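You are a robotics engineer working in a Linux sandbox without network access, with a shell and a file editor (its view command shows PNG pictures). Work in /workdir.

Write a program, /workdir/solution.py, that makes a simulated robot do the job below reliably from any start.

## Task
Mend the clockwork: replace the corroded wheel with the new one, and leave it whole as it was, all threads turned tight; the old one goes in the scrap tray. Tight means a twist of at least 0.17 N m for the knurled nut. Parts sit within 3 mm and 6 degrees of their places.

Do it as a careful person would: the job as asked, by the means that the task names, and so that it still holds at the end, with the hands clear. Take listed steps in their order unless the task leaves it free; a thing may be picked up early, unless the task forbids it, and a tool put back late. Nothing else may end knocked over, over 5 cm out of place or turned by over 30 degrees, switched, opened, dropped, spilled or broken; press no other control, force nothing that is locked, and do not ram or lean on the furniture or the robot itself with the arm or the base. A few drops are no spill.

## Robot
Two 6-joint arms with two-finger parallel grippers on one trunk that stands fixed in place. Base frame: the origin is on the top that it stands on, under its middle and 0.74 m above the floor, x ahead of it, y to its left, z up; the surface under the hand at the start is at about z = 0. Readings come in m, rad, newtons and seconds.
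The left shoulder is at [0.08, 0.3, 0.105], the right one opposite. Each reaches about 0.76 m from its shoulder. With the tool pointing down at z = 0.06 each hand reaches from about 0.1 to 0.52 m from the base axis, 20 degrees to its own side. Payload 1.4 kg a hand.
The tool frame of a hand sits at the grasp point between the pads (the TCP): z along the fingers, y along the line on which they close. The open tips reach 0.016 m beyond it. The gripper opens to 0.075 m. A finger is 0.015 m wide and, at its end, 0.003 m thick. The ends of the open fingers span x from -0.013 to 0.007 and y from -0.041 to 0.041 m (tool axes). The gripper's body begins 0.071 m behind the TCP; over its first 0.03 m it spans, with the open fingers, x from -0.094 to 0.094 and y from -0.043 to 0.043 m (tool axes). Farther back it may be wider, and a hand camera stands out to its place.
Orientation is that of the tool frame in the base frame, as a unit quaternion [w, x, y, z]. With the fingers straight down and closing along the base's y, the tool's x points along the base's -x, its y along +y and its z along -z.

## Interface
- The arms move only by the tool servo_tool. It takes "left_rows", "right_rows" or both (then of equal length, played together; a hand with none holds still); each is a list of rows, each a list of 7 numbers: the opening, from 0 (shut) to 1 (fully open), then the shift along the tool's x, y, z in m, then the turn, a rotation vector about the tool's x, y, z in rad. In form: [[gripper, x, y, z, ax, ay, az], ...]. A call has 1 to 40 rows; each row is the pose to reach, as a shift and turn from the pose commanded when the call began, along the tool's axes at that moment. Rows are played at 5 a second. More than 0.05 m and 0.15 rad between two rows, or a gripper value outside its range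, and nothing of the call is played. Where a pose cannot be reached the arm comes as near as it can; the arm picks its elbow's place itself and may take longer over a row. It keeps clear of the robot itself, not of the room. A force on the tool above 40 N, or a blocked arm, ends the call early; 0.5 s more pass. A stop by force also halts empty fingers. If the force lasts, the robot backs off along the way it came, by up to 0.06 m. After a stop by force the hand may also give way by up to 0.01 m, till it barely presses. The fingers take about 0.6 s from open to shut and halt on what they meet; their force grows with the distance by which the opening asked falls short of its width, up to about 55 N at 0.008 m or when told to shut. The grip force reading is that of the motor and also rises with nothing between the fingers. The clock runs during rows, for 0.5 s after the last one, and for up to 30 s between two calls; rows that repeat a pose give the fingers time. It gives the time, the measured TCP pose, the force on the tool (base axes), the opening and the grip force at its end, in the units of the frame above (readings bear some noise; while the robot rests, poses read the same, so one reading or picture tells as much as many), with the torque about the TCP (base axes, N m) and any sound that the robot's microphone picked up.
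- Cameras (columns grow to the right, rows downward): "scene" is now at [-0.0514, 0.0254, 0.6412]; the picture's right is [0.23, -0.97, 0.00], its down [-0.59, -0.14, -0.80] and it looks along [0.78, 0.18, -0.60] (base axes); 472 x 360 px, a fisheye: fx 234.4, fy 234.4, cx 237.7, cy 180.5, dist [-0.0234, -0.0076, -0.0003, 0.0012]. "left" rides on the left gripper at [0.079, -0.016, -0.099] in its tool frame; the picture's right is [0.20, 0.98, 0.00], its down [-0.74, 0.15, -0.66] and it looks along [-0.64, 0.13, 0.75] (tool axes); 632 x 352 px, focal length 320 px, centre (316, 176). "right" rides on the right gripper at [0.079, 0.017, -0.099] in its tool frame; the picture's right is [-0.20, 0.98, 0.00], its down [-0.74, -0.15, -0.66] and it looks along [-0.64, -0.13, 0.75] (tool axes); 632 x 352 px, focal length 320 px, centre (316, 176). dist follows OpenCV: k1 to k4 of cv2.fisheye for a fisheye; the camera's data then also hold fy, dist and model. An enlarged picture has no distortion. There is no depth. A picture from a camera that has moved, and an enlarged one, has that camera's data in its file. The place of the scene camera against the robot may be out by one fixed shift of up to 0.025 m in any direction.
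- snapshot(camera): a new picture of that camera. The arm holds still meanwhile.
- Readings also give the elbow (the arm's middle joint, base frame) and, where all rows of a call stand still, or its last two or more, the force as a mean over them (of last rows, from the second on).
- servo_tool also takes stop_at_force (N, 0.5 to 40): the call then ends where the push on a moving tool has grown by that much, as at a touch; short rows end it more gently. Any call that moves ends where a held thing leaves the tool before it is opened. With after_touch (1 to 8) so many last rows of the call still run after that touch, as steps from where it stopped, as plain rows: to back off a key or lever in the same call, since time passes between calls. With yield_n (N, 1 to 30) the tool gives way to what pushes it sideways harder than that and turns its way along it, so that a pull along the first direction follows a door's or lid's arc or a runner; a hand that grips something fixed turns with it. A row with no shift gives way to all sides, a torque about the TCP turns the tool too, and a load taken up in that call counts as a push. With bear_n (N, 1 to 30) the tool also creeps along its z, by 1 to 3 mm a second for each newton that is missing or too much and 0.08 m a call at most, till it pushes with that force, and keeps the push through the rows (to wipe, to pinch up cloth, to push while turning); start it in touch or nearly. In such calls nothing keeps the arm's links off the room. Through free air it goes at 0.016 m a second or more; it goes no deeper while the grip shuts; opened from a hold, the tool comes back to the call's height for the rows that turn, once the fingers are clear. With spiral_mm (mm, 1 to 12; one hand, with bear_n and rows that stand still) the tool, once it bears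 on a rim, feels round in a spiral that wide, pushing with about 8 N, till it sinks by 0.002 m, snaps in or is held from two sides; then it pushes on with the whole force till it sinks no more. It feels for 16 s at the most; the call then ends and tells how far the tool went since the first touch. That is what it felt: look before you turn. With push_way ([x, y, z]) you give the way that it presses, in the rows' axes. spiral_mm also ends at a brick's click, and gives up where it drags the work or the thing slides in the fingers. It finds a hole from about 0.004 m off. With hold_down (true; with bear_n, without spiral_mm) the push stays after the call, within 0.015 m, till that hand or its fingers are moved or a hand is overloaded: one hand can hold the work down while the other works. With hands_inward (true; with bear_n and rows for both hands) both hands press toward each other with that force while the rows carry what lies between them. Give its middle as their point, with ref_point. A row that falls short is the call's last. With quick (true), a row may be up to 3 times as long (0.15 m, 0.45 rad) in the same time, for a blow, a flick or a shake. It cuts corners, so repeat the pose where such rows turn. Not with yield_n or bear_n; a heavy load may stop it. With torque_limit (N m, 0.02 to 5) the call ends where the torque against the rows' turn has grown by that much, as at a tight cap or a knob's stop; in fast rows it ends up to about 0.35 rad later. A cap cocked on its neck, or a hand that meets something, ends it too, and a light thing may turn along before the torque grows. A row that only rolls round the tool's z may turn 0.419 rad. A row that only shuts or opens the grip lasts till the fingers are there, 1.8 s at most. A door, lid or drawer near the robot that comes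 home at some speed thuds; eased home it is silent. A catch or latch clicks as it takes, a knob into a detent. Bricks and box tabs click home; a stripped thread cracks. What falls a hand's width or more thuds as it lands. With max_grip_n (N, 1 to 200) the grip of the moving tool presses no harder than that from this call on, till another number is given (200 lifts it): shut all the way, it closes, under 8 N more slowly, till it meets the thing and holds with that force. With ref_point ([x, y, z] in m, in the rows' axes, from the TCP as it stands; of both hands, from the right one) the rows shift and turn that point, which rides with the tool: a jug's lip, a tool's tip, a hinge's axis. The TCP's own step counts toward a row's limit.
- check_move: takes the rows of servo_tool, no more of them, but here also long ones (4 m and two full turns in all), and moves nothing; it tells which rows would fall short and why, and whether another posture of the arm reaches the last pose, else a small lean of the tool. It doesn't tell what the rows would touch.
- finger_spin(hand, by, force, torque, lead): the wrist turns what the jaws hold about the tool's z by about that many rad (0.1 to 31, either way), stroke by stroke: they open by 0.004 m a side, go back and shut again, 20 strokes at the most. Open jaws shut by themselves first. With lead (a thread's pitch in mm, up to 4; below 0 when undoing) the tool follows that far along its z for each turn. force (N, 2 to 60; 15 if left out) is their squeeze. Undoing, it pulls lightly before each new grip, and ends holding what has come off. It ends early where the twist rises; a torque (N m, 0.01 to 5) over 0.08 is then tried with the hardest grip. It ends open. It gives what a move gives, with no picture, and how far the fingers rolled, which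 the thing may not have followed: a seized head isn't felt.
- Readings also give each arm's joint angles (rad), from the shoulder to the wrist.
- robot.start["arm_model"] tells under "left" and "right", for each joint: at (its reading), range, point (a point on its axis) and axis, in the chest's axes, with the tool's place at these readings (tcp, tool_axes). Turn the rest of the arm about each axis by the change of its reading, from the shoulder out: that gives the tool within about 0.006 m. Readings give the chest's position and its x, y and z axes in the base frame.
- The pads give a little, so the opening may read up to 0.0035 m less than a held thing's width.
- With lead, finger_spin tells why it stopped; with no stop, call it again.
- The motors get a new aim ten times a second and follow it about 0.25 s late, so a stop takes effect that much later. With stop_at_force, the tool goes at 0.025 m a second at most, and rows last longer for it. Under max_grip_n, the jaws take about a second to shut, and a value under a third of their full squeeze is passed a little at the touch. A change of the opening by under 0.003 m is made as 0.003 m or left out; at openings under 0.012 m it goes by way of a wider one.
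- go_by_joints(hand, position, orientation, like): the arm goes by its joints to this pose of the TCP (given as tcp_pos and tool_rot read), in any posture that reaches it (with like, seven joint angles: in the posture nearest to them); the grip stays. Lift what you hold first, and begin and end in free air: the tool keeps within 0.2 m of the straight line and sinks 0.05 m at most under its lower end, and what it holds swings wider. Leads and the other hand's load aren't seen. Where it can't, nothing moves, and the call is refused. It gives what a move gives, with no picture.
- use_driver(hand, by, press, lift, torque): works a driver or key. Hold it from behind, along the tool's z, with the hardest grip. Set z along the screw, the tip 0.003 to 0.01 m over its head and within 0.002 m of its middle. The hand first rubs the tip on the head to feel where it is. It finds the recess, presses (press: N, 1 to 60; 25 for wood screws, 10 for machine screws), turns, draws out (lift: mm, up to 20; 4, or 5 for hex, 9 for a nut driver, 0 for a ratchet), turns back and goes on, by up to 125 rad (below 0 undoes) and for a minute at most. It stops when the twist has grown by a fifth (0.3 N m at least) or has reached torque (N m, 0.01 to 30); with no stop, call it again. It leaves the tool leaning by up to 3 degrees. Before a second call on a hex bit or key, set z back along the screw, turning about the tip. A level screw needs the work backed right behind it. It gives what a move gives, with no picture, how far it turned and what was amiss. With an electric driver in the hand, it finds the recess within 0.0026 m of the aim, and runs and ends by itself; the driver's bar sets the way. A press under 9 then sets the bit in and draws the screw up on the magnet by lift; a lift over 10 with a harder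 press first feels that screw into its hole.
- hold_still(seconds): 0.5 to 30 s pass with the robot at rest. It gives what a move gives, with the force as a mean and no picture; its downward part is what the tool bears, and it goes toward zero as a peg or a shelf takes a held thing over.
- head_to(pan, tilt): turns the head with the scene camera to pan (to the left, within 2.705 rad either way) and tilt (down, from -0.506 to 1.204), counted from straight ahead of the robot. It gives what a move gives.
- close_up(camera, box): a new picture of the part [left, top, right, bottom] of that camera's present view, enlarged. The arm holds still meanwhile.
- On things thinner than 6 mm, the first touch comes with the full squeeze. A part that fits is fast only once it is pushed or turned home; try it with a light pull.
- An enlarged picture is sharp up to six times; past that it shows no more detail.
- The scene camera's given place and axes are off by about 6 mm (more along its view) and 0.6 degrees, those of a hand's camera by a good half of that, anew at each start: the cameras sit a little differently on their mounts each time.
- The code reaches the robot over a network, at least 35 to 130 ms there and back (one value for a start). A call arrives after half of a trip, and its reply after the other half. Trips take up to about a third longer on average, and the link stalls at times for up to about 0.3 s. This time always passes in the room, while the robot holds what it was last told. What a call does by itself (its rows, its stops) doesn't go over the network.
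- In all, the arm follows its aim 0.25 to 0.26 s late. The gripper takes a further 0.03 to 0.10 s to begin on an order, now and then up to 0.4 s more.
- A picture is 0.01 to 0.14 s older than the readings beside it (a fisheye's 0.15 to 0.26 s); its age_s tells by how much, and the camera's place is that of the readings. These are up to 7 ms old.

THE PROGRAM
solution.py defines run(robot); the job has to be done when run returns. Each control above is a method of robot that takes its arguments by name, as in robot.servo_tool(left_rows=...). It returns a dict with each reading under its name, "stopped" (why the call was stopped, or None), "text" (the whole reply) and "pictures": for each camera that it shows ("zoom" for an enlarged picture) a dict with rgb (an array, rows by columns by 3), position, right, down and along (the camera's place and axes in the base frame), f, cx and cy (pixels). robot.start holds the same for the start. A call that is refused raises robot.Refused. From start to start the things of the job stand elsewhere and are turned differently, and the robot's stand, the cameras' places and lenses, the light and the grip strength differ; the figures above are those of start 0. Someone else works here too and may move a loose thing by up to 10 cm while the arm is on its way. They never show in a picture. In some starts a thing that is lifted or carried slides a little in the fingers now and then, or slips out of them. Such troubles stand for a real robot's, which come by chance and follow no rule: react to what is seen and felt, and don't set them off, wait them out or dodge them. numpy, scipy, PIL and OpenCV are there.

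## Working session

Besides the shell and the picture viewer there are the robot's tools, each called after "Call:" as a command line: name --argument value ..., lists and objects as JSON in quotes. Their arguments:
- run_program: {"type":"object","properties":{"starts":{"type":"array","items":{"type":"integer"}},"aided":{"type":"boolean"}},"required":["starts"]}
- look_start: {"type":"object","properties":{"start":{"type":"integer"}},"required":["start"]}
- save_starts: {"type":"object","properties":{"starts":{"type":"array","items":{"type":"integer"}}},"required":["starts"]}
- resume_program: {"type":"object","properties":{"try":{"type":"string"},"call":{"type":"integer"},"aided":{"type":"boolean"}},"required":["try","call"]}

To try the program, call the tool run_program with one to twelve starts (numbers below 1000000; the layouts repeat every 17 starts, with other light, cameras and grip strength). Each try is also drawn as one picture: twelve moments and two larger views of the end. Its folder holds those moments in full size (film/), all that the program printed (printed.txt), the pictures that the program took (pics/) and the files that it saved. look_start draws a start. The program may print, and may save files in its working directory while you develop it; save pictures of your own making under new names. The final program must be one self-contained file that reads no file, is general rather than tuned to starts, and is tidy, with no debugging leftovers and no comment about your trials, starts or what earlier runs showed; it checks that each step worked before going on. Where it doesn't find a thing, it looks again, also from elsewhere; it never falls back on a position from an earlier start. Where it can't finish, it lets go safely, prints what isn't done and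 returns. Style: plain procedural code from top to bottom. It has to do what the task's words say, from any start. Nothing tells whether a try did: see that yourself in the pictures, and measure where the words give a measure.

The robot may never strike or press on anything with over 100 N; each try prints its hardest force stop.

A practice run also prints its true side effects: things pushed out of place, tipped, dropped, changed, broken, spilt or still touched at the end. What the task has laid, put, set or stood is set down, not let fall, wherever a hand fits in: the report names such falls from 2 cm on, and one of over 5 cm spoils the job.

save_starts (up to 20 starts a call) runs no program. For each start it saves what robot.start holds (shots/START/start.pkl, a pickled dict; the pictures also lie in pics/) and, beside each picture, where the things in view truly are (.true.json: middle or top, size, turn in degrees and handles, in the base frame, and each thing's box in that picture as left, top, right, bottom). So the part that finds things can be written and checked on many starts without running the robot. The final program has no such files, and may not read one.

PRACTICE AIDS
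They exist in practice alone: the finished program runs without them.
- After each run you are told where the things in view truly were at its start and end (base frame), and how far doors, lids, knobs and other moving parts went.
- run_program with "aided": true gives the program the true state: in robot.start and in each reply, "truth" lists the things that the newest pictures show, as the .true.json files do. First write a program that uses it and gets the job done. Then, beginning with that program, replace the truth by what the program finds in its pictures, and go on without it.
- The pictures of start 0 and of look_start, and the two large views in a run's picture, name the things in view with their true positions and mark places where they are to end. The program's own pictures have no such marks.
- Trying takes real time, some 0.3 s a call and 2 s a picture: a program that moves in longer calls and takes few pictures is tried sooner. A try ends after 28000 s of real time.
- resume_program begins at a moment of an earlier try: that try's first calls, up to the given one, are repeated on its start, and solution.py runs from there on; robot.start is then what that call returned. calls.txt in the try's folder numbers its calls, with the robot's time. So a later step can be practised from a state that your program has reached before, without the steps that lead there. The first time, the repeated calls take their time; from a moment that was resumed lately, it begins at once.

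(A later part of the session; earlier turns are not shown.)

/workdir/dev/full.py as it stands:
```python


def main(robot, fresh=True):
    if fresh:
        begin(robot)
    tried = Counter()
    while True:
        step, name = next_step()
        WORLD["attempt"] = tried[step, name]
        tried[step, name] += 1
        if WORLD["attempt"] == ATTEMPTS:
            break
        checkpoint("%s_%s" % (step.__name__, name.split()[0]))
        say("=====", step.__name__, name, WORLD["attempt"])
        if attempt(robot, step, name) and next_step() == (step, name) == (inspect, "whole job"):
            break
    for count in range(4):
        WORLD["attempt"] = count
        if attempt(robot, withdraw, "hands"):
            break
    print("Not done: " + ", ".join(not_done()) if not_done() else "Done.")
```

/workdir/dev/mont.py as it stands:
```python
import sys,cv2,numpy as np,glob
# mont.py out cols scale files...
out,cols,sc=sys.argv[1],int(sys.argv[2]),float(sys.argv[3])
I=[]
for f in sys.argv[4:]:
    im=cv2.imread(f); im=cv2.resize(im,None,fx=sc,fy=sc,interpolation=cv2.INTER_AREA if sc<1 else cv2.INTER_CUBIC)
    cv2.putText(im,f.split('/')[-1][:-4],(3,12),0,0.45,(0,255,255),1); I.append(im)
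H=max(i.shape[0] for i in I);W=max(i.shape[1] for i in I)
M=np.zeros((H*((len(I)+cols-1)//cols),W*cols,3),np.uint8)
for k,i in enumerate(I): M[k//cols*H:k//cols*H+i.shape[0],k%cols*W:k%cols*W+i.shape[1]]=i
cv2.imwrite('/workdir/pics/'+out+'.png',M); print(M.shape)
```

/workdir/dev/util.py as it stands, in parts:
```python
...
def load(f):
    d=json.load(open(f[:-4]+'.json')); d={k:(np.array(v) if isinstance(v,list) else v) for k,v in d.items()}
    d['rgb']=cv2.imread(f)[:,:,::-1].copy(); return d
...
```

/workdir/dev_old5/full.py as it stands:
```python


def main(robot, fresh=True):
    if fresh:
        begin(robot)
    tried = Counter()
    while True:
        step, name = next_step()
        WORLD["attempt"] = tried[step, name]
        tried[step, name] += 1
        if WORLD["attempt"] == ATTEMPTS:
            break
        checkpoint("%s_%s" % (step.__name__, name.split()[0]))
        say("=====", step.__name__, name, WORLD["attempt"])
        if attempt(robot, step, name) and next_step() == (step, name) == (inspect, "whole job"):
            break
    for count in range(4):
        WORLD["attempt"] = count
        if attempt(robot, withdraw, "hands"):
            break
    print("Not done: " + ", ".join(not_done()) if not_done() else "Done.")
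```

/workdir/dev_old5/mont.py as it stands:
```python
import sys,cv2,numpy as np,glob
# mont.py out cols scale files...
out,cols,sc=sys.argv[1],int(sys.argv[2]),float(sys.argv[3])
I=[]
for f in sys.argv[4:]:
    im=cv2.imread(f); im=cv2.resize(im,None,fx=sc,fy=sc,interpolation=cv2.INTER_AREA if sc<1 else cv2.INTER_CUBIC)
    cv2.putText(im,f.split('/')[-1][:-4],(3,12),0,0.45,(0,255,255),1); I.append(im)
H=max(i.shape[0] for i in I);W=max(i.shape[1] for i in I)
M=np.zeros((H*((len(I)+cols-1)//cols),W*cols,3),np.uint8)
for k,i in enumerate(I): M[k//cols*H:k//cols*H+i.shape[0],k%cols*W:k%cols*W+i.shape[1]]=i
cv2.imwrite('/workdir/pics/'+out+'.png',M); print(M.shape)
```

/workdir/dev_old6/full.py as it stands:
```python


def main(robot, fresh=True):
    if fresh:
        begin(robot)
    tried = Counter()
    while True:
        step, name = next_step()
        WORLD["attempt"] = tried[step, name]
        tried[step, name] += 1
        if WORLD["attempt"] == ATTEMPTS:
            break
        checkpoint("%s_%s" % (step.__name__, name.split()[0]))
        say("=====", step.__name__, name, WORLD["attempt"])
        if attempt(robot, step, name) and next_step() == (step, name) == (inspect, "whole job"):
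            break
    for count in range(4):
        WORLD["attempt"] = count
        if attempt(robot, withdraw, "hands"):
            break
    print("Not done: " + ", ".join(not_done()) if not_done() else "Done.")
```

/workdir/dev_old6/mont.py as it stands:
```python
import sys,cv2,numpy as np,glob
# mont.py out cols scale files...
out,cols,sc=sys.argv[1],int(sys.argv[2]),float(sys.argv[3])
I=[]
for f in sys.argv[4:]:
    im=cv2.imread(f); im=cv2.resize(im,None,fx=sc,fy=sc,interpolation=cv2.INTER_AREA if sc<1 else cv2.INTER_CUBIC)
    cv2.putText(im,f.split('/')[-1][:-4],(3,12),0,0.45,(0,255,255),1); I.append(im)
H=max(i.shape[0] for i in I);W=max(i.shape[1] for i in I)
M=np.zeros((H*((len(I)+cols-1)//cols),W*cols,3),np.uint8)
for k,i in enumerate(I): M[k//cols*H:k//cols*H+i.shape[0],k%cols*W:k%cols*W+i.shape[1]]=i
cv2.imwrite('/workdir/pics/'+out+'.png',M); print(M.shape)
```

Call:
run_program --starts '[150,151,152,153,154,155,156,157,158,159,160,161]'

```text
start 150: the program ran to its end; ended at 916 s after 800 calls; force stops 0; side effects: none; picture: runs/036_start150/film.png
truly, at the start (base frame, m): movement stand middle [0.358, 0.195, 0.048], turned -62.0 degrees; spring barrel middle [0.35, 0.236, 0.043], turned -62.0 degrees; third wheel middle [0.374, 0.177, 0.059], turned -62.0 degrees; escape wheel middle [0.374, 0.144, 0.066], turned -62.0 degrees; new wheel middle [0.153, 0.037, 0.013], turned -31.0 degrees; dial bridge middle [0.358, 0.195, 0.09], turned -62.0 degrees; knurled nut middle [0.317, 0.273, 0.091], turned -62.0 degrees; knurled nut middle [0.399, 0.117, 0.091], turned -62.0 degrees; corroded wheel middle [0.343, 0.197, 0.052], turned -62.0 degrees; movement scrap top [0.395, 0.43, 0.004], turned -90.0 degrees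; card carrier middle [0.39, -0.36, 0.029], turned 0.0 degrees; lens board middle [0.3, -0.36, 0.037], turned 0.0 degrees; scrap tray middle [0.395, 0.43, 0.011], turned -90.0 degrees; eye hood middle [0.199, -0.36, 0.031], turned 0.0 degrees; peg board middle [0.28, -0.125, 0.012], turned -90.0 degrees; leaflet middle [0.596, 0.112, 0.133], turned -90.0 degrees
truly, at the end (base frame, m): movement stand middle [0.358, 0.195, 0.048], turned -62.0 degrees; spring barrel middle [0.35, 0.236, 0.043], turned -62.0 degrees; third wheel middle [0.375, 0.177, 0.059], turned -51.0 degrees; escape wheel middle [0.375, 0.144, 0.066], turned -136.0 degrees; new wheel middle [0.343, 0.198, 0.052], turned 11.0 degrees; dial bridge middle [0.358, 0.195, 0.09], turned -62.0 degrees; knurled nut middle [0.317, 0.273, 0.091], turned 140.0 degrees; knurled nut middle [0.399, 0.117, 0.091], turned -103.0 degrees; corroded wheel middle [0.397, 0.439, 0.017], turned -21.0 degrees; movement scrap top [0.395, 0.43, 0.004], turned -90.0 degrees; dividing fin middle [0.19, -0.5, 0.03], turned -90.0 degrees; eye hood middle [0.199, -0.36, 0.031], turned 0.0 degrees; lens board middle [0.3, -0.36, 0.037], turned 0.0 degrees; scrap tray middle [0.395, 0.43, 0.011], turned -90.0 degrees; card carrier middle [0.39, -0.36, 0.029], turned 0.0 degrees; dinner candle middle [0.4, 0.6, 0.038], turned -90.0 degrees
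third wheel: the arm was stopped
escape wheel: it is not where it was
escape wheel: no hand can bring it there
escape wheel: no hand can bring it there
Done.

start 151: the program ran to its end; ended at 676 s after 587 calls; force stops 0; side effects: none; picture: runs/036_start151/film.png
truly, at the start (base frame, m): movement stand middle [0.203, 0.06, 0.048], turned -21.0 degrees; spring barrel middle [0.17, 0.085, 0.043], turned -21.0 degrees; escape wheel middle [0.249, 0.033, 0.066], turned -21.0 degrees; new wheel middle [0.191, -0.094, 0.013], turned 62.0 degrees; dial bridge middle [0.203, 0.06, 0.09], turned -21.0 degrees; knurled nut middle [0.12, 0.091, 0.091], turned -21.0 degrees; knurled nut middle [0.285, 0.029, 0.091], turned -21.0 degrees; corroded wheel middle [0.19, 0.052, 0.052], turned -21.0 degrees; movement scrap top [0.445, 0.28, 0.004], turned -90.0 degrees; scrap tray middle [0.445, 0.28, 0.011], turned -90.0 degrees; peg board middle [0.323, -0.191, 0.012], turned -98.0 degrees; dinner candle middle [0.45, 0.45, 0.038], turned -90.0 degrees; short candle cup middle [0.34, 0.465, 0.018], turned -90.0 degrees; dinner candle middle [0.45, 0.51, 0.038], turned -90.0 degrees; lens board middle [0.35, -0.51, 0.037], turned 0.0 degrees; card carrier middle [0.44, -0.51, 0.029], turned 0.0 degrees
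truly, at the end (base frame, m): movement stand middle [0.203, 0.06, 0.048], turned -21.0 degrees; spring barrel middle [0.169, 0.085, 0.043], turned -21.0 degrees; third wheel middle [0.227, 0.057, 0.059], turned -10.0 degrees; escape wheel middle [0.249, 0.032, 0.066], turned -25.0 degrees; new wheel middle [0.19, 0.052, 0.052], turned 85.0 degrees; dial bridge middle [0.203, 0.06, 0.09], turned -21.0 degrees; knurled nut middle [0.12, 0.091, 0.091], turned -171.0 degrees; knurled nut middle [0.285, 0.029, 0.091], turned -70.0 degrees; corroded wheel middle [0.448, 0.285, 0.017], turned 43.0 degrees; movement scrap top [0.445, 0.28, 0.004], turned -90.0 degrees; eye hood middle [0.249, -0.51, 0.031], turned 0.0 degrees; drip pan middle [0.24, 0.461, 0.005], turned -90.0 degrees; dividing fin middle [0.24, -0.65, 0.03], turned -90.0 degrees; short candle cup middle [0.34, 0.465, 0.018], turned -90.0 degrees; lens board middle [0.35, -0.51, 0.037], turned 0.0 degrees; short candle cup middle [0.34, 0.54, 0.018], turned -90.0 degrees
Done.

start 152: the program ran to its end; ended at 768 s after 593 calls; force stops 0; side effects: none; picture: runs/036_start152/film.png
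truly, at the start (base frame, m): movement stand middle [0.21, 0.01, 0.048], turned -84.0 degrees; spring barrel middle [0.218, 0.051, 0.043], turned -84.0 degrees; escape wheel middle [0.207, -0.044, 0.066], turned -84.0 degrees; new wheel middle [0.222, -0.31, 0.025], turned -105.0 degrees; dial bridge middle [0.21, 0.01, 0.09], turned -84.0 degrees; knurled nut middle [0.201, 0.098, 0.091], turned -84.0 degrees; knurled nut middle [0.219, -0.077, 0.091], turned -84.0 degrees; corroded wheel middle [0.197, 0.018, 0.052], turned -84.0 degrees; movement scrap top [0.445, 0.28, 0.004], turned -90.0 degrees; scrap tray middle [0.445, 0.28, 0.011], turned -90.0 degrees; dinner candle middle [0.45, 0.45, 0.038], turned -90.0 degrees; peg board middle [0.254, -0.302, 0.012], turned -60.0 degrees; short candle cup middle [0.34, 0.465, 0.018], turned -90.0 degrees; dinner candle middle [0.45, 0.51, 0.038], turned -90.0 degrees; lens board middle [0.35, -0.51, 0.037], turned 0.0 degrees; candle holder block middle [0.45, 0.51, 0.011], turned -90.0 degrees
truly, at the end (base frame, m): movement stand middle [0.21, 0.01, 0.048], turned -84.0 degrees; spring barrel middle [0.218, 0.051, 0.043], turned -84.0 degrees; third wheel middle [0.219, -0.012, 0.059], turned -134.0 degrees; escape wheel middle [0.207, -0.043, 0.066], turned -108.0 degrees; new wheel middle [0.198, 0.018, 0.052], turned 5.0 degrees; dial bridge middle [0.21, 0.011, 0.09], turned -84.0 degrees; knurled nut middle [0.201, 0.098, 0.091], turned -108.0 degrees; knurled nut middle [0.22, -0.077, 0.091], turned -103.0 degrees; corroded wheel middle [0.448, 0.286, 0.017], turned -15.0 degrees; movement scrap top [0.445, 0.28, 0.004], turned -90.0 degrees; eye hood middle [0.249, -0.51, 0.031], turned 0.0 degrees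; drip pan middle [0.24, 0.461, 0.005], turned -90.0 degrees; dividing fin middle [0.24, -0.65, 0.03], turned -90.0 degrees; short candle cup middle [0.34, 0.465, 0.018], turned -90.0 degrees; lens board middle [0.35, -0.51, 0.037], turned 0.0 degrees; peg board middle [0.254, -0.302, 0.012], turned -60.0 degrees
second nut: the arm was stopped
Done.

start 153: the program ran to its end; ended at 605 s after 490 calls; force stops 0; side effects: none; picture: runs/036_start153/film.png
truly, at the start (base frame, m): movement stand middle [0.226, 0.327, 0.048], turned -100.0 degrees; third wheel middle [0.227, 0.302, 0.059], turned -100.0 degrees; escape wheel middle [0.207, 0.276, 0.066], turned -100.0 degrees; new wheel middle [0.214, 0.09, 0.013], turned -42.0 degrees; dial bridge middle [0.226, 0.327, 0.09], turned -100.0 degrees; knurled nut middle [0.21, 0.24, 0.091], turned -100.0 degrees; corroded wheel middle [0.215, 0.338, 0.052], turned -100.0 degrees; movement scrap top [0.395, 0.48, 0.004], turned -90.0 degrees; card carrier middle [0.39, -0.31, 0.029], turned 0.0 degrees; lens board middle [0.3, -0.31, 0.037], turned 0.0 degrees; scrap tray middle [0.395, 0.48, 0.011], turned -90.0 degrees; eye hood middle [0.199, -0.31, 0.031], turned 0.0 degrees; leaflet middle [0.553, 0.096, 0.133], turned -96.0 degrees; slide rail middle [0.43, -0.595, 0.011], turned -90.0 degrees; peg board middle [0.23, 0.01, 0.012], turned -112.0 degrees; leaflet middle [0.604, -0.585, 0.133], turned -90.0 degrees
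truly, at the end (base frame, m): movement stand middle [0.226, 0.326, 0.048], turned -100.0 degrees; spring barrel middle [0.245, 0.364, 0.043], turned -100.0 degrees; third wheel middle [0.228, 0.302, 0.059], turned -106.0 degrees; escape wheel middle [0.208, 0.275, 0.066], turned -99.0 degrees; new wheel middle [0.216, 0.337, 0.052], turned 58.0 degrees; dial bridge middle [0.226, 0.326, 0.09], turned -100.0 degrees; knurled nut middle [0.242, 0.413, 0.091], turned -147.0 degrees; knurled nut middle [0.21, 0.24, 0.091], turned 111.0 degrees; corroded wheel middle [0.398, 0.485, 0.017], turned -122.0 degrees; movement scrap top [0.395, 0.48, 0.004], turned -90.0 degrees; dividing fin middle [0.19, -0.45, 0.03], turned -90.0 degrees; eye hood middle [0.199, -0.31, 0.031], turned 0.0 degrees; lens board middle [0.3, -0.31, 0.037], turned 0.0 degrees; scrap tray middle [0.395, 0.48, 0.011], turned -90.0 degrees; card carrier middle [0.39, -0.31, 0.029], turned 0.0 degrees; dinner candle middle [0.4, 0.65, 0.038], turned -90.0 degrees
Done.

start 154: the program ran to its end; ended at 698 s after 574 calls; force stops 0; side effects: none; picture: runs/036_start154/film.png
truly, at the start (base frame, m): movement stand middle [0.367, 0.141, 0.048], turned -86.0 degrees; spring barrel middle [0.377, 0.181, 0.043], turned -86.0 degrees; third wheel middle [0.375, 0.118, 0.059], turned -86.0 degrees; escape wheel middle [0.361, 0.087, 0.066], turned -86.0 degrees; new wheel middle [0.198, -0.023, 0.013], turned 52.0 degrees; dial bridge middle [0.367, 0.141, 0.09], turned -86.0 degrees; knurled nut middle [0.362, 0.229, 0.091], turned -86.0 degrees; knurled nut middle [0.373, 0.053, 0.091], turned -86.0 degrees; corroded wheel middle [0.355, 0.149, 0.052], turned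 -86.0 degrees; movement scrap top [0.445, 0.38, 0.004], turned -90.0 degrees; scrap tray middle [0.445, 0.38, 0.011], turned -90.0 degrees; lens board middle [0.35, -0.41, 0.037], turned 0.0 degrees; card carrier middle [0.44, -0.41, 0.029], turned 0.0 degrees; peg board middle [0.33, -0.175, 0.012], turned -90.0 degrees; eye hood middle [0.249, -0.41, 0.031], turned 0.0 degrees; dinner candle middle [0.45, 0.55, 0.038], turned -90.0 degrees
truly, at the end (base frame, m): movement stand middle [0.368, 0.141, 0.048], turned -86.0 degrees; spring barrel middle [0.377, 0.181, 0.043], turned -86.0 degrees; third wheel middle [0.375, 0.118, 0.059], turned -84.0 degrees; escape wheel middle [0.362, 0.088, 0.066], turned 57.0 degrees; new wheel middle [0.355, 0.149, 0.052], turned 93.0 degrees; dial bridge middle [0.368, 0.141, 0.09], turned -87.0 degrees; knurled nut middle [0.362, 0.229, 0.091], turned 103.0 degrees; knurled nut middle [0.373, 0.053, 0.091], turned 135.0 degrees; corroded wheel middle [0.446, 0.388, 0.017], turned -48.0 degrees; movement scrap top [0.445, 0.38, 0.004], turned -90.0 degrees; dividing fin middle [0.24, -0.55, 0.03], turned -90.0 degrees; eye hood middle [0.249, -0.41, 0.031], turned 0.0 degrees; lens board middle [0.35, -0.41, 0.037], turned 0.0 degrees; short candle cup middle [0.34, 0.565, 0.018], turned -90.0 degrees; card carrier middle [0.44, -0.41, 0.029], turned 0.0 degrees; dinner candle middle [0.45, 0.55, 0.038], turned -90.0 degrees
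escape wheel: it is not where it was
Done.

start 155: the program ran to its end; ended at 678 s after 637 calls; force stops 0; side effects: none; picture: runs/036_start155/film.png
truly, at the start (base frame, m): movement stand middle [0.387, 0.112, 0.048], turned -46.0 degrees; spring barrel middle [0.368, 0.149, 0.043], turned -46.0 degrees; escape wheel middle [0.417, 0.067, 0.066], turned -46.0 degrees; new wheel middle [0.081, -0.16, 0.013], turned -22.0 degrees; dial bridge middle [0.387, 0.112, 0.09], turned -46.0 degrees; knurled nut middle [0.326, 0.176, 0.091], turned -46.0 degrees; corroded wheel middle [0.372, 0.11, 0.052], turned -46.0 degrees; movement scrap top [0.445, 0.43, 0.004], turned -90.0 degrees; lens board middle [0.35, -0.36, 0.037], turned 0.0 degrees; card carrier middle [0.44, -0.36, 0.029], turned 0.0 degrees; scrap tray middle [0.445, 0.43, 0.011], turned -90.0 degrees; eye hood middle [0.249, -0.36, 0.031], turned 0.0 degrees; leaflet middle [0.658, 0.199, 0.133], turned -93.0 degrees; peg board middle [0.209, -0.105, 0.012], turned -78.0 degrees; dinner candle middle [0.45, 0.6, 0.038], turned -90.0 degrees; short candle cup middle [0.34, 0.615, 0.018], turned -90.0 degrees
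truly, at the end (base frame, m): movement stand middle [0.387, 0.112, 0.048], turned -47.0 degrees; spring barrel middle [0.368, 0.149, 0.043], turned -47.0 degrees; third wheel middle [0.407, 0.099, 0.059], turned -7.0 degrees; escape wheel middle [0.416, 0.068, 0.066], turned 47.0 degrees; new wheel middle [0.372, 0.11, 0.052], turned 67.0 degrees; dial bridge middle [0.388, 0.112, 0.09], turned -47.0 degrees; knurled nut middle [0.326, 0.176, 0.091], turned -57.0 degrees; knurled nut middle [0.447, 0.048, 0.091], turned 167.0 degrees; corroded wheel middle [0.449, 0.433, 0.017], turned 3.0 degrees; movement scrap top [0.445, 0.43, 0.004], turned -90.0 degrees; dividing fin middle [0.24, -0.5, 0.03], turned -90.0 degrees; eye hood middle [0.249, -0.36, 0.031], turned 0.0 degrees; lens board middle [0.35, -0.36, 0.037], turned 0.0 degrees; scrap tray middle [0.445, 0.43, 0.011], turned -90.0 degrees; dinner candle middle [0.45, 0.6, 0.038], turned -90.0 degrees; card carrier middle [0.44, -0.36, 0.029], turned 0.0 degrees
new wheel: the arm fell short
Done.

start 156: the program ran to its end; ended at 614 s after 510 calls; force stops 0; side effects: none; picture: runs/036_start156/film.png
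truly, at the start (base frame, m): movement stand middle [0.265, -0.02, 0.048], turned -122.0 degrees; spring barrel middle [0.297, 0.007, 0.043], turned -122.0 degrees; third wheel middle [0.258, -0.043, 0.059], turned -122.0 degrees; escape wheel middle [0.229, -0.06, 0.066], turned -122.0 degrees; new wheel middle [0.346, -0.207, 0.013], turned 60.0 degrees; dial bridge middle [0.265, -0.02, 0.09], turned -122.0 degrees; knurled nut middle [0.312, 0.054, 0.091], turned -122.0 degrees; knurled nut middle [0.218, -0.094, 0.091], turned -122.0 degrees; corroded wheel middle [0.26, -0.006, 0.052], turned -122.0 degrees; movement scrap top [0.395, 0.23, 0.004], turned -90.0 degrees; scrap tray middle [0.395, 0.23, 0.011], turned -90.0 degrees; dinner candle middle [0.4, 0.4, 0.038], turned -90.0 degrees; peg board middle [0.28, -0.325, 0.012], turned -90.0 degrees; dinner candle middle [0.4, 0.46, 0.038], turned -90.0 degrees; short candle cup middle [0.29, 0.415, 0.018], turned -90.0 degrees; candle holder block middle [0.4, 0.46, 0.011], turned -90.0 degrees
truly, at the end (base frame, m): movement stand middle [0.266, -0.02, 0.048], turned -123.0 degrees; spring barrel middle [0.297, 0.007, 0.043], turned -123.0 degrees; third wheel middle [0.258, -0.043, 0.059], turned -158.0 degrees; escape wheel middle [0.229, -0.06, 0.066], turned -125.0 degrees; new wheel middle [0.26, -0.006, 0.052], turned 116.0 degrees; dial bridge middle [0.265, -0.02, 0.09], turned -123.0 degrees; knurled nut middle [0.313, 0.054, 0.091], turned 97.0 degrees; knurled nut middle [0.218, -0.094, 0.091], turned 89.0 degrees; corroded wheel middle [0.397, 0.231, 0.017], turned -73.0 degrees; movement scrap top [0.395, 0.23, 0.004], turned -90.0 degrees; eye hood middle [0.199, -0.56, 0.031],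 turned 0.0 degrees; drip pan middle [0.19, 0.493, 0.005], turned -90.0 degrees; drip pan middle [0.19, 0.411, 0.005], turned -90.0 degrees; short candle cup middle [0.29, 0.49, 0.018], turned -90.0 degrees; lens board middle [0.3, -0.56, 0.037], turned 0.0 degrees; tall candle cup middle [0.29, 0.565, 0.023], turned -90.0 degrees
Done.

start 157: the program ran to its end; ended at 664 s after 579 calls; force stops 0; side effects: none; picture: runs/036_start157/film.png
truly, at the start (base frame, m): movement stand middle [0.328, 0.098, 0.048], turned -90.0 degrees; spring barrel middle [0.34, 0.138, 0.043], turned -90.0 degrees; third wheel middle [0.334, 0.075, 0.059], turned -90.0 degrees; escape wheel middle [0.319, 0.045, 0.066], turned -90.0 degrees; new wheel middle [0.11, -0.069, 0.013], turned -179.0 degrees; dial bridge middle [0.328, 0.098, 0.09], turned -90.0 degrees; knurled nut middle [0.328, 0.186, 0.091], turned -90.0 degrees; knurled nut middle [0.328, 0.01, 0.091], turned -90.0 degrees; corroded wheel middle [0.316, 0.107, 0.052], turned -90.0 degrees; movement scrap top [0.395, 0.43, 0.004], turned -90.0 degrees; card carrier middle [0.39, -0.36, 0.029], turned 0.0 degrees; lens board middle [0.3, -0.36, 0.037], turned 0.0 degrees; scrap tray middle [0.395, 0.43, 0.011], turned -90.0 degrees; eye hood middle [0.199, -0.36, 0.031], turned 0.0 degrees; peg board middle [0.28, -0.125, 0.012], turned -90.0 degrees; leaflet middle [0.591, 0.09, 0.133], turned -93.0 degrees
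truly, at the end (base frame, m): movement stand middle [0.328, 0.098, 0.048], turned -90.0 degrees; spring barrel middle [0.34, 0.138, 0.043], turned -90.0 degrees; third wheel middle [0.334, 0.075, 0.059], turned -85.0 degrees; escape wheel middle [0.319, 0.045, 0.066], turned -7.0 degrees; new wheel middle [0.316, 0.107, 0.052], turned -143.0 degrees; dial bridge middle [0.328, 0.097, 0.09], turned -91.0 degrees; knurled nut middle [0.329, 0.186, 0.091], turned 119.0 degrees; knurled nut middle [0.328, 0.01, 0.092], turned -158.0 degrees; corroded wheel middle [0.397, 0.439, 0.017], turned -23.0 degrees; movement scrap top [0.395, 0.43, 0.004], turned -90.0 degrees; dividing fin middle [0.19, -0.5, 0.03], turned -90.0 degrees; eye hood middle [0.199, -0.36, 0.031], turned 0.0 degrees; short candle cup middle [0.29, 0.615, 0.018], turned -90.0 degrees; lens board middle [0.3, -0.36, 0.037], turned 0.0 degrees; dinner candle middle [0.4, 0.6, 0.038], turned -90.0 degrees; scrap tray middle [0.395, 0.43, 0.011], turned -90.0 degrees
second nut: it is not where it was
Done.

start 158: the program ran to its end; ended at 638 s after 507 calls; force stops 0; side effects: none; picture: runs/036_start158/film.png
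truly, at the start (base frame, m): movement stand middle [0.275, 0.239, 0.048], turned -112.0 degrees; third wheel middle [0.272, 0.214, 0.059], turned -112.0 degrees; escape wheel middle [0.247, 0.193, 0.066], turned -112.0 degrees; new wheel middle [0.168, 0.002, 0.013], turned -52.0 degrees; dial bridge middle [0.275, 0.239, 0.09], turned -112.0 degrees; knurled nut middle [0.308, 0.32, 0.091], turned -112.0 degrees; knurled nut middle [0.242, 0.157, 0.091], turned -112.0 degrees; corroded wheel middle [0.267, 0.251, 0.052], turned -112.0 degrees; movement scrap top [0.445, 0.53, 0.004], turned -90.0 degrees; lens board middle [0.35, -0.26, 0.037], turned 0.0 degrees; card carrier middle [0.44, -0.26, 0.029], turned 0.0 degrees; eye hood middle [0.249, -0.26, 0.031], turned 0.0 degrees; dividing fin middle [0.24, -0.4, 0.03], turned -90.0 degrees; scrap tray middle [0.445, 0.53, 0.011], turned -90.0 degrees; leaflet middle [0.643, 0.158, 0.133], turned -88.0 degrees; slide rail middle [0.48, -0.545, 0.011], turned -90.0 degrees
truly, at the end (base frame, m): movement stand middle [0.275, 0.238, 0.048], turned -112.0 degrees; spring barrel middle [0.301, 0.271, 0.043], turned -112.0 degrees; third wheel middle [0.273, 0.214, 0.059], turned -127.0 degrees; escape wheel middle [0.247, 0.192, 0.066], turned -51.0 degrees; new wheel middle [0.267, 0.251, 0.052], turned 32.0 degrees; dial bridge middle [0.275, 0.238, 0.09], turned -112.0 degrees; knurled nut middle [0.308, 0.32, 0.091], turned 103.0 degrees; knurled nut middle [0.243, 0.157, 0.091], turned 123.0 degrees; corroded wheel middle [0.448, 0.535, 0.017], turned -120.0 degrees; movement scrap top [0.445, 0.53, 0.004], turned -90.0 degrees; dividing fin middle [0.24, -0.4, 0.03], turned -90.0 degrees; eye hood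 middle [0.249, -0.26, 0.031], turned 0.0 degrees; lens board middle [0.35, -0.26, 0.037], turned 0.0 degrees; scrap tray middle [0.445, 0.53, 0.011], turned -90.0 degrees; slide rail middle [0.48, -0.545, 0.011], turned -90.0 degrees; card carrier middle [0.44, -0.26, 0.029], turned 0.0 degrees
Done.

start 159: the program ran to its end; ended at 710 s after 545 calls; force stops 0; side effects: none; picture: runs/036_start159/film.png
truly, at the start (base frame, m): movement stand middle [0.3, -0.017, 0.048], turned -82.0 degrees; spring barrel middle [0.307, 0.025, 0.043], turned -82.0 degrees; third wheel middle [0.31, -0.039, 0.059], turned -82.0 degrees; escape wheel middle [0.298, -0.071, 0.066], turned -82.0 degrees; new wheel middle [0.176, -0.239, 0.014], turned 113.0 degrees; dial bridge middle [0.3, -0.017, 0.09], turned -82.0 degrees; knurled nut middle [0.288, 0.071, 0.091], turned -82.0 degrees; knurled nut middle [0.312, -0.104, 0.091], turned -82.0 degrees; corroded wheel middle [0.287, -0.009, 0.052], turned -82.0 degrees; movement scrap top [0.445, 0.28, 0.004], turned -90.0 degrees; scrap tray middle [0.445, 0.28, 0.011], turned -90.0 degrees; peg board middle [0.291, -0.27, 0.012], turned -116.0 degrees; dinner candle middle [0.45, 0.45, 0.038], turned -90.0 degrees; short candle cup middle [0.34, 0.465, 0.018], turned -90.0 degrees; dinner candle middle [0.45, 0.51, 0.038], turned -90.0 degrees; lens board middle [0.35, -0.51, 0.037], turned 0.0 degrees
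truly, at the end (base frame, m): movement stand middle [0.3, -0.016, 0.048], turned -82.0 degrees; spring barrel middle [0.307, 0.025, 0.043], turned -82.0 degrees; third wheel middle [0.31, -0.039, 0.059], turned -89.0 degrees; escape wheel middle [0.299, -0.07, 0.066], turned -68.0 degrees; new wheel middle [0.287, -0.009, 0.052], turned 172.0 degrees; dial bridge middle [0.301, -0.016, 0.09], turned -82.0 degrees; knurled nut middle [0.288, 0.071, 0.091], turned -176.0 degrees; knurled nut middle [0.312, -0.104, 0.091], turned 164.0 degrees; corroded wheel middle [0.447, 0.284, 0.017], turned -33.0 degrees; movement scrap top [0.445, 0.28, 0.004], turned -90.0 degrees; eye hood middle [0.249, -0.51, 0.031], turned 0.0 degrees; drip pan middle [0.24, 0.461, 0.005], turned -90.0 degrees; drip pan middle [0.24, 0.543, 0.005], turned -90.0 degrees; dividing fin middle [0.24, -0.65, 0.03], turned -90.0 degrees; lens board middle [0.35, -0.51, 0.037], turned 0.0 degrees; short candle cup middle [0.34, 0.465, 0.018], turned -90.0 degrees
bridge: the arm was stopped
Done.

start 160: the program ran to its end; ended at 721 s after 572 calls; force stops 0; side effects: none; picture: runs/036_start160/film.png
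truly, at the start (base frame, m): movement stand middle [0.23, 0.073, 0.048], turned -108.0 degrees; spring barrel middle [0.253, 0.108, 0.043], turned -108.0 degrees; third wheel middle [0.229, 0.049, 0.059], turned -108.0 degrees; escape wheel middle [0.205, 0.025, 0.066], turned -108.0 degrees; new wheel middle [0.283, -0.309, 0.025], turned -169.0 degrees; dial bridge middle [0.23, 0.073, 0.09], turned -108.0 degrees; knurled nut middle [0.256, 0.157, 0.091], turned -108.0 degrees; knurled nut middle [0.203, -0.011, 0.091], turned -108.0 degrees; corroded wheel middle [0.221, 0.085, 0.052], turned -108.0 degrees; movement scrap top [0.445, 0.28, 0.004], turned -90.0 degrees; scrap tray middle [0.445, 0.28, 0.011], turned -90.0 degrees; peg board middle [0.277, -0.276, 0.012], turned -120.0 degrees; dinner candle middle [0.45, 0.45, 0.038], turned -90.0 degrees; short candle cup middle [0.34, 0.465, 0.018], turned -90.0 degrees; dinner candle middle [0.45, 0.51, 0.038], turned -90.0 degrees; lens board middle [0.35, -0.51, 0.037], turned 0.0 degrees
truly, at the end (base frame, m): movement stand middle [0.23, 0.073, 0.048], turned -108.0 degrees; spring barrel middle [0.253, 0.108, 0.043], turned -108.0 degrees; third wheel middle [0.228, 0.048, 0.059], turned -102.0 degrees; escape wheel middle [0.205, 0.025, 0.066], turned -83.0 degrees; new wheel middle [0.221, 0.085, 0.052], turned -166.0 degrees; dial bridge middle [0.23, 0.072, 0.09], turned -108.0 degrees; knurled nut middle [0.256, 0.157, 0.091], turned 95.0 degrees; knurled nut middle [0.203, -0.011, 0.091], turned 116.0 degrees; corroded wheel middle [0.449, 0.288, 0.017], turned -61.0 degrees; movement scrap top [0.445, 0.28, 0.004], turned -90.0 degrees; eye hood middle [0.249, -0.51, 0.031], turned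 0.0 degrees; drip pan middle [0.24, 0.461, 0.005], turned -90.0 degrees; drip pan middle [0.24, 0.543, 0.005], turned -90.0 degrees; dividing fin middle [0.24, -0.65, 0.03], turned -90.0 degrees; lens board middle [0.35, -0.51, 0.037], turned 0.0 degrees; short candle cup middle [0.34, 0.465, 0.018], turned -90.0 degrees
Done.

start 161: the program ran to its end; ended at 632 s after 532 calls; force stops 0; side effects: none; picture: runs/036_start161/film.png
truly, at the start (base frame, m): movement stand middle [0.251, -0.053, 0.048], turned -8.0 degrees; spring barrel middle [0.212, -0.036, 0.043], turned -8.0 degrees; new wheel middle [0.302, -0.279, 0.013], turned 131.0 degrees; dial bridge middle [0.251, -0.053, 0.09], turned -8.0 degrees; knurled nut middle [0.163, -0.041, 0.091], turned -8.0 degrees; knurled nut middle [0.338, -0.065, 0.091], turned -8.0 degrees; corroded wheel middle [0.24, -0.064, 0.052], turned -8.0 degrees; movement scrap top [0.445, 0.18, 0.004], turned -90.0 degrees; dinner candle middle [0.45, 0.35, 0.038], turned -90.0 degrees; short candle cup middle [0.34, 0.365, 0.018], turned -90.0 degrees; dinner candle middle [0.45, 0.41, 0.038], turned -90.0 degrees; candle holder block middle [0.45, 0.41, 0.011], turned -90.0 degrees; scrap tray middle [0.445, 0.18, 0.011], turned -90.0 degrees; peg board middle [0.33, -0.375, 0.012], turned -90.0 degrees; short candle cup middle [0.34, 0.44, 0.018], turned -90.0 degrees; dinner candle middle [0.45, 0.47, 0.038], turned -90.0 degrees
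truly, at the end (base frame, m): movement stand middle [0.251, -0.053, 0.048], turned -8.0 degrees; spring barrel middle [0.213, -0.035, 0.043], turned -8.0 degrees; third wheel middle [0.275, -0.049, 0.059], turned -25.0 degrees; escape wheel middle [0.302, -0.069, 0.066], turned 151.0 degrees; new wheel middle [0.24, -0.063, 0.052], turned 173.0 degrees; dial bridge middle [0.251, -0.053, 0.09], turned -8.0 degrees; knurled nut middle [0.164, -0.041, 0.091], turned -163.0 degrees; knurled nut middle [0.338, -0.065, 0.091], turned -115.0 degrees; corroded wheel middle [0.448, 0.18, 0.017], turned 45.0 degrees; movement scrap top [0.445, 0.18, 0.004], turned -90.0 degrees; drip pan middle [0.24, 0.443, 0.005], turned -90.0 degrees; drip pan middle [0.24, 0.525, 0.005], turned -90.0 degrees; eye hood middle [0.249, -0.61, 0.031], turned 0.0 degrees; drip pan middle [0.24, 0.361, 0.005], turned -90.0 degrees; tall candle cup middle [0.34, 0.515, 0.023], turned -90.0 degrees; short candle cup middle [0.34, 0.44, 0.018], turned -90.0 degrees
Done.
```

```bash
cd /workdir/dev; cp ../solution.py ../final_036.py; ls ../runs/036_start157 | head; ls ../runs/036_start157/pics | tail -4; tail -32 ../runs/036_start157/calls.txt | cut -c1-200; cat ../runs/036_start157/printed.txt
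```

```text
calls.txt
film
film.png
pics
printed.txt
solution.py
624_zoom.json
624_zoom.png
625_zoom.json
625_zoom.png
548 592.8 s close_up
549 597.3 s servo_tool
550 603.0 s servo_tool
551 608.6 s servo_tool
552 614.2 s servo_tool
553 619.6 s servo_tool
554 625.4 s servo_tool
555 631.9 s servo_tool
556 634.4 s servo_tool
557 634.5 s snapshot
558 634.7 s close_up
559 639.2 s servo_tool
560 644.8 s servo_tool
561 648.4 s servo_tool
562 649.4 s servo_tool
563 650.2 s servo_tool
564 651.0 s servo_tool
565 651.7 s servo_tool
566 653.9 s servo_tool
567 654.0 s snapshot
568 654.2 s close_up
569 655.4 s servo_tool
570 659.5 s servo_tool
571 660.6 s head_to
572 660.6 s snapshot
573 660.7 s close_up
574 660.8 s close_up
575 661.0 s close_up
576 661.1 s close_up
577 661.2 s close_up
578 661.3 s close_up
579 663.5 s close_up
second nut: it is not where it was
Done.
```

```bash
cd /workdir/dev; ls ../runs/036_start157/film; ls ../runs/036_start157/pics | grep png | tail -22 | tr '\n' ' '; ls ../runs/036_start157/pics | grep -c true; python3 -c "
from PIL import Image
im=Image.open('../runs/036_start157/film.png'); print(im.size)"
```

```text
00_0s.png
01_25s.png
02_63s.png
03_86s.png
04_111s.png
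05_173s.png
06_214s.png
07_295s.png
08_366s.png
09_454s.png
10_632s.png
11_664s.png
573_zoom.png 574_left.png 580_zoom.png 581_left.png 583_zoom.png 584_left.png 586_zoom.png 587_left.png 591_left.png 592_zoom.png 603_left.png 604_zoom.png 613_left.png 614_zoom.png 618_scene.png 619_zoom.png 620_zoom.png 621_zoom.png 622_zoom.png 623_zoom.png 624_zoom.png 625_zoom.png 0
(1280, 1000)
```

```bash
cd /workdir/dev; P=../runs/036_start157/pics; python3 mont.py m 2 0.8 $P/604_zoom.png $P/614_zoom.png; ./mk full.py
```

```text
(282, 1012, 3)
```

View /workdir/pics/m.png

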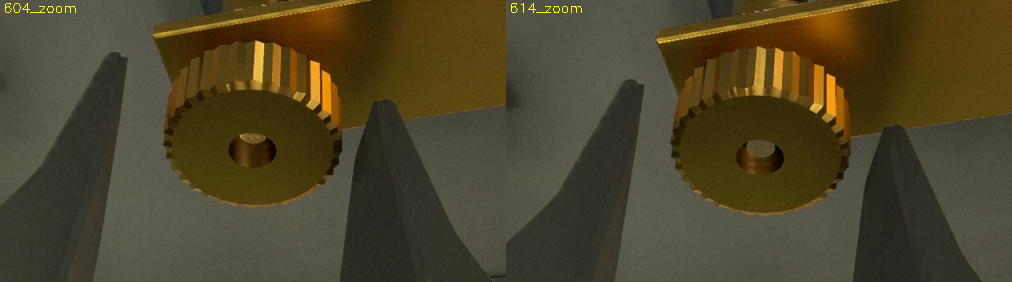

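```bash
cd /workdir/dev; cat > ../solution.py <<'EOF'
import numpy as np
from scipy.spatial.transform import Rotation as Ro
def run(robot):
    r = robot.start
    hand = min(("left", "right"), key=lambda h: r[h + "_grip_width"])
    def show(r):
        R = Ro.from_quat(np.roll(r[hand + "_tool_rot"], -1)).as_matrix()
        print(hand, "q6", r[hand + "_joint angles"][6], "twist %.2f" % (-np.array(r[hand + "_moment"]) @ R[:, 2]), r[hand + "_grip_width"], r["stopped"])
    show(r)
    for a in (-0.04, -0.03, 0.03, 0.04, 0.04, 0.04, 0.04):
        show(robot.servo_tool(**{hand + "_rows": [[0, 0, 0, 0, 0, 0, a]] * 2}))
EOF
```

```text
(no output)
```

Call:
resume_program --try "036_start157" --call 564

```text
start 157: the program ran to its end; ended at 658 s after 7 calls; force stops 0; side effects: movement dial is still touched; movement nut1 is still touched; picture: runs/037_start157/film.png
truly, at the start (base frame, m): movement stand middle [0.328, 0.098, 0.048], turned -90.0 degrees; spring barrel middle [0.34, 0.138, 0.043], turned -90.0 degrees; third wheel middle [0.334, 0.075, 0.059], turned -90.0 degrees; escape wheel middle [0.319, 0.045, 0.066], turned -90.0 degrees; new wheel middle [0.11, -0.069, 0.013], turned -179.0 degrees; dial bridge middle [0.328, 0.098, 0.09], turned -90.0 degrees; knurled nut middle [0.328, 0.186, 0.091], turned -90.0 degrees; knurled nut middle [0.328, 0.01, 0.091], turned -90.0 degrees; corroded wheel middle [0.316, 0.107, 0.052], turned -90.0 degrees; movement scrap top [0.395, 0.43, 0.004], turned -90.0 degrees; card carrier middle [0.39, -0.36, 0.029], turned 0.0 degrees; lens board middle [0.3, -0.36, 0.037], turned 0.0 degrees; scrap tray middle [0.395, 0.43, 0.011], turned -90.0 degrees; eye hood middle [0.199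, -0.36, 0.031], turned 0.0 degrees; peg board middle [0.28, -0.125, 0.012], turned -90.0 degrees; leaflet middle [0.591, 0.09, 0.133], turned -93.0 degrees
truly, at the end (base frame, m): movement stand middle [0.328, 0.098, 0.048], turned -90.0 degrees; spring barrel middle [0.34, 0.138, 0.043], turned -90.0 degrees; third wheel middle [0.334, 0.075, 0.059], turned -85.0 degrees; escape wheel middle [0.319, 0.045, 0.066], turned -7.0 degrees; new wheel middle [0.316, 0.107, 0.052], turned -143.0 degrees; dial bridge middle [0.328, 0.097, 0.09], turned -91.0 degrees; knurled nut middle [0.329, 0.186, 0.091], turned 119.0 degrees; movement scrap top [0.395, 0.43, 0.004], turned -90.0 degrees; dividing fin middle [0.19, -0.5, 0.03], turned -90.0 degrees; peg board middle [0.28, -0.125, 0.012], turned -90.0 degrees; eye hood middle [0.199, -0.36, 0.031], turned 0.0 degrees; leaflet middle [0.591, 0.09, 0.133], turned -93.0 degrees; lens board middle [0.3, -0.36, 0.037], turned 0.0 degrees; card carrier middle [0.39, -0.36, 0.029], turned 0.0 degrees; slide rail middle [0.43, -0.645, 0.011], turned -90.0 degrees; scrap tray middle [0.395, 0.43, 0.011], turned -90.0 degrees
left q6 1.799 twist 0.47 0.0237 None
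left q6 1.808 twist 0.16 0.0237 None
left q6 1.829 twist 0.04 0.0234 None
left q6 1.813 twist 0.13 0.0234 None
left q6 1.773 twist 0.18 0.0234 None
left q6 1.735 twist 0.20 0.0235 None
left q6 1.696 twist 0.22 0.0235 None
left q6 1.655 twist 0.14 0.0235 None
```

```bash
cd /workdir; f=$(ls shots/*/pics/*scene*.true.json shots/*/*.true.json 2>/dev/null | head -1); echo $f; python3 -c "
import json,sys
d=json.load(open('$f'))
for t in (d if isinstance(d,list) else d.get('things',d)):
    if 'nut' in str(t)[:60] or 'bridge' in str(t)[:60]: print(t)
"; ls runs/037_start157 runs/037_start157/film; cd dev; grep -h -B1 -A14 "slow to" ../runs/030_start12[2-4]/trace.txt | grep "slow to\|torque [0-9]\|nut \[" | cut -c1-150 | head -70
```

```text
shots/0/pics/000_scene.true.json
{'name': 'dial bridge', 'centre': [0.226, 0.327, 0.09], 'size': [0.2, 0.054, 0.016], 'yaw': -100.0, 'tilt': 0, 'foot_top_z': [0.082, 0.098], 'box': [142, 251, 184, 280]}
{'name': 'knurled nut', 'centre': [0.21, 0.24, 0.091], 'size': [0.025, 0.025, 0.013], 'yaw': -100.0, 'tilt': 0, 'foot_top_z': [0.085, 0.098], 'box': [172, 268, 183, 277]}
runs/037_start157:
calls.txt
film
film.png
printed.txt
solution.py

runs/037_start157/film:
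00_0s.png
01_34s.png
02_57s.png
03_91s.png
04_117s.png
05_162s.png
06_203s.png
07_251s.png
08_312s.png
09_428s.png
10_541s.png
11_658s.png
[426 548s] slow to -2.48 of -2.78 left stand-frame [-89.3   0.1 102.8] lag [-0.8 -0.2 -1.7] tilt [-0.2 -0.1] q6 -1.53 M [-0.3  -0.2   0.02] w 0.0235
[429 560s] slow to -2.48 of -2.78 left stand-frame [-89.7   0.2 103.5] lag [-0.5  0.1 -1. ] tilt [-0.4 -0.3] q6 -1.54 M [-0.01 -0.1   0.08] w 0.0238
[432 571s] slow to -1.50 of -2.78 left stand-frame [-89.5  -2.3 103.3] lag [0. 0. 0.] tilt [-0.3 -0. ] q6 -0.61 M [ 0.02  0.25 -0.05] w 0.0235
[433 572s] torque 0.14 lag 0.038
[434 572s] torque 0.34 lag 0.042
[435 573s] torque 0.31 lag 0.048
[436 574s] torque 0.28 lag 0.056
[437 575s] torque 0.36 lag 0.059
[438 576s] torque 0.34 lag 0.062
[439 576s] torque 0.55 lag 0.064
[443 579s] nut [ 0.5  0.  -0.1]
[501 684s] slow to 0.81 of -1.08 right stand-frame [ 90.7   0.5 105.1] lag [0. 0. 0.] tilt [ 0.3 -0.3] q6 0.09 M [-0.11 -0.1  -0.02] w 0.0235
[502 685s] torque 0.13 lag 0.036
[503 686s] torque 0.18 lag 0.047
[504 686s] torque 0.29 lag 0.053
[505 687s] torque 0.30 lag 0.058
[506 688s] torque 0.29 lag 0.063
[507 689s] torque 0.46 lag 0.065
[508 690s] torque 0.44 lag 0.073
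[512 692s] nut [-0.1 -0.3  0.6]
[461 547s] slow to -2.09 of -2.39 left stand-frame [-89.7   0.8 102.1] lag [-0.1 -0.1 -2.4] tilt [-0.2 -0. ] q6 -1.53 M [0.11 0.16 0.07] w 0.0239
[464 559s] slow to -2.09 of -2.39 left stand-frame [-89.    0.3 101.8] lag [-0.7 -0.8 -2.7] tilt [-0.4 -0.1] q6 -1.52 M [-0.19 -0.25  0.04] w 0.0234
[467 570s] slow to -1.26 of -2.39 left stand-frame [-91.4  -1.5 102.3] lag [0. 0. 0.] tilt [-0.1  0.2] q6 -0.74 M [-0.08  0.24 -0.04] w 0.0234
[468 571s] torque 0.14 lag 0.037
[469 572s] torque 0.21 lag 0.042
[470 573s] torque 0.13 lag 0.046
[471 574s] torque 0.31 lag 0.052
[472 575s] torque 0.31 lag 0.054
[473 575s] torque 0.36 lag 0.060
[474 576s] torque 0.52 lag 0.065
[478 579s] nut [ 0.   0.8 -0.5]
[539 683s] slow to -0.81 of -2.81 left stand-frame [ 89.1  -3.2 103.4] lag [0. 0. 0.] tilt [ 5.7 -6. ] q6 0.02 M [-0.18  0.12  0.  ] w 0.0234
[540 683s] torque 0.14 lag 0.024
[541 684s] torque 0.19 lag 0.033
[542 685s] torque 0.22 lag 0.035
[543 686s] torque 0.30 lag 0.040
[544 687s] torque 0.32 lag 0.048
[545 688s] torque 0.41 lag 0.056
[546 688s] torque 0.46 lag 0.056
[550 691s] nut [-1.  -0.4  0.9]
[405 484s] nut [0.5 0.3 1.4]
[407 497s] slow to -1.61 of -1.91 left stand-frame [-89.5  -0.3 103.4] lag [ 0.2 -0.4 -2.2] tilt [-0.3 -0.3] q6 -1.46 M [ 0.15 -0.15  0.05] w 0.0235
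[410 510s] slow to -1.61 of -1.91 left stand-frame [-89.2  -0.7 103.8] lag [-0.2 -0.6 -1.8] tilt [-0.  -0.4] q6 -1.46 M [-0.04  0.19  0.09] w 0.0238
[413 520s] slow to -0.56 of -1.91 left stand-frame [-87.9  -2.1 103.6] lag [0. 0. 0.] tilt [-0.6 -0.4] q6 -0.49 M [-0.11  0.11 -0.05] w 0.0235
[414 521s] torque 0.17 lag 0.032
[415 522s] torque 0.19 lag 0.036
[416 523s] torque 0.21 lag 0.046
[417 523s] torque 0.28 lag 0.052
[418 524s] torque 0.27 lag 0.055
[419 525s] torque 0.40 lag 0.060
[420 526s] torque 0.49 lag 0.063
[424 529s] nut [ 0.4 -0.2 -0.1]
[477 622s] slow to -0.75 of -2.65 left stand-frame [ 87.6  -2.9 105.1] lag [0. 0. 0.] tilt [-0.5 -0.2] q6 -0.02 M [-0.11  0.15 -0.07] w 0.0235
[478 623s] torque 0.18 lag 0.036
[479 624s] torque 0.19 lag 0.047
[480 625s] torque 0.25 lag 0.047
[481 625s] torque 0.30 lag 0.054
[482 626s] torque 0.47 lag 0.062
[483 627s] torque 0.41 lag 0.067
[484 628s] torque 0.43 lag 0.066
[488 630s] nut [-0.1 -0.1  0.8]
```

```bash
cd /workdir/dev; cat > ../solution.py <<'EOF'
import numpy as np
def run(robot):
    r = robot.start
    print({k: v for k, v in r.items() if k.startswith("left")})
    robot.snapshot(camera="left")
    robot.close_up(camera="left", box=[200, 130, 440, 264])
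    robot.head_to(pan=0.0, tilt=0.95)
    robot.snapshot(camera="scene")
    robot.close_up(camera="scene", box=[198, 150, 278, 210])
EOF
```

```text
(no output)
```

Call:
resume_program --try "036_start157" --call 564

```text
start 157: the program ran to its end; ended at 652 s after 5 calls; force stops 0; side effects: movement dial is still touched; movement nut1 is still touched; picture: runs/038_start157/film.png
truly, at the start (base frame, m): movement stand middle [0.328, 0.098, 0.048], turned -90.0 degrees; spring barrel middle [0.34, 0.138, 0.043], turned -90.0 degrees; third wheel middle [0.334, 0.075, 0.059], turned -90.0 degrees; escape wheel middle [0.319, 0.045, 0.066], turned -90.0 degrees; new wheel middle [0.11, -0.069, 0.013], turned -179.0 degrees; dial bridge middle [0.328, 0.098, 0.09], turned -90.0 degrees; knurled nut middle [0.328, 0.186, 0.091], turned -90.0 degrees; knurled nut middle [0.328, 0.01, 0.091], turned -90.0 degrees; corroded wheel middle [0.316, 0.107, 0.052], turned -90.0 degrees; movement scrap top [0.395, 0.43, 0.004], turned -90.0 degrees; card carrier middle [0.39, -0.36, 0.029], turned 0.0 degrees; lens board middle [0.3, -0.36, 0.037], turned 0.0 degrees; scrap tray middle [0.395, 0.43, 0.011], turned -90.0 degrees; eye hood middle [0.199, -0.36, 0.031], turned 0.0 degrees; peg board middle [0.28, -0.125, 0.012], turned -90.0 degrees; leaflet middle [0.591, 0.09, 0.133], turned -93.0 degrees
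truly, at the end (base frame, m): movement stand middle [0.328, 0.098, 0.048], turned -90.0 degrees; spring barrel middle [0.34, 0.138, 0.043], turned -90.0 degrees; third wheel middle [0.334, 0.075, 0.059], turned -85.0 degrees; escape wheel middle [0.319, 0.045, 0.066], turned -7.0 degrees; new wheel middle [0.316, 0.107, 0.052], turned -143.0 degrees; dial bridge middle [0.328, 0.097, 0.09], turned -91.0 degrees; knurled nut middle [0.329, 0.186, 0.091], turned 119.0 degrees; knurled nut middle [0.328, 0.01, 0.092], turned -158.0 degrees; dividing fin middle [0.19, -0.5, 0.03], turned -90.0 degrees; peg board middle [0.28, -0.125, 0.012], turned -90.0 degrees; eye hood middle [0.199, -0.36, 0.031], turned 0.0 degrees; leaflet middle [0.591, 0.09, 0.133], turned -93.0 degrees; lens board middle [0.3, -0.36, 0.037], turned 0.0 degrees; card carrier middle [0.39, -0.36, 0.029], turned 0.0 degrees; slide rail middle [0.43, -0.645, 0.011], turned -90.0 degrees
{'left_tcp_pos': [0.3286, 0.0115, 0.103], 'left_tool_rot': [0.056, -0.488, 0.869, 0.05], 'left_wrist_force': [-6.5, 6.8, 0.1], 'left_moment': [-0.13, -0.58, 0.39], 'left_grip_width': 0.0237, 'left_grasp_force': 59.4, 'left_joint angles': [0.771, 0.503, 0.0, 1.265, 1.436, 1.707, 1.799], 'left_elbow': [0.1661, 0.198, 0.3359], "left joints allow a turn about the tool's z of": [1.222, -0.175]}
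```

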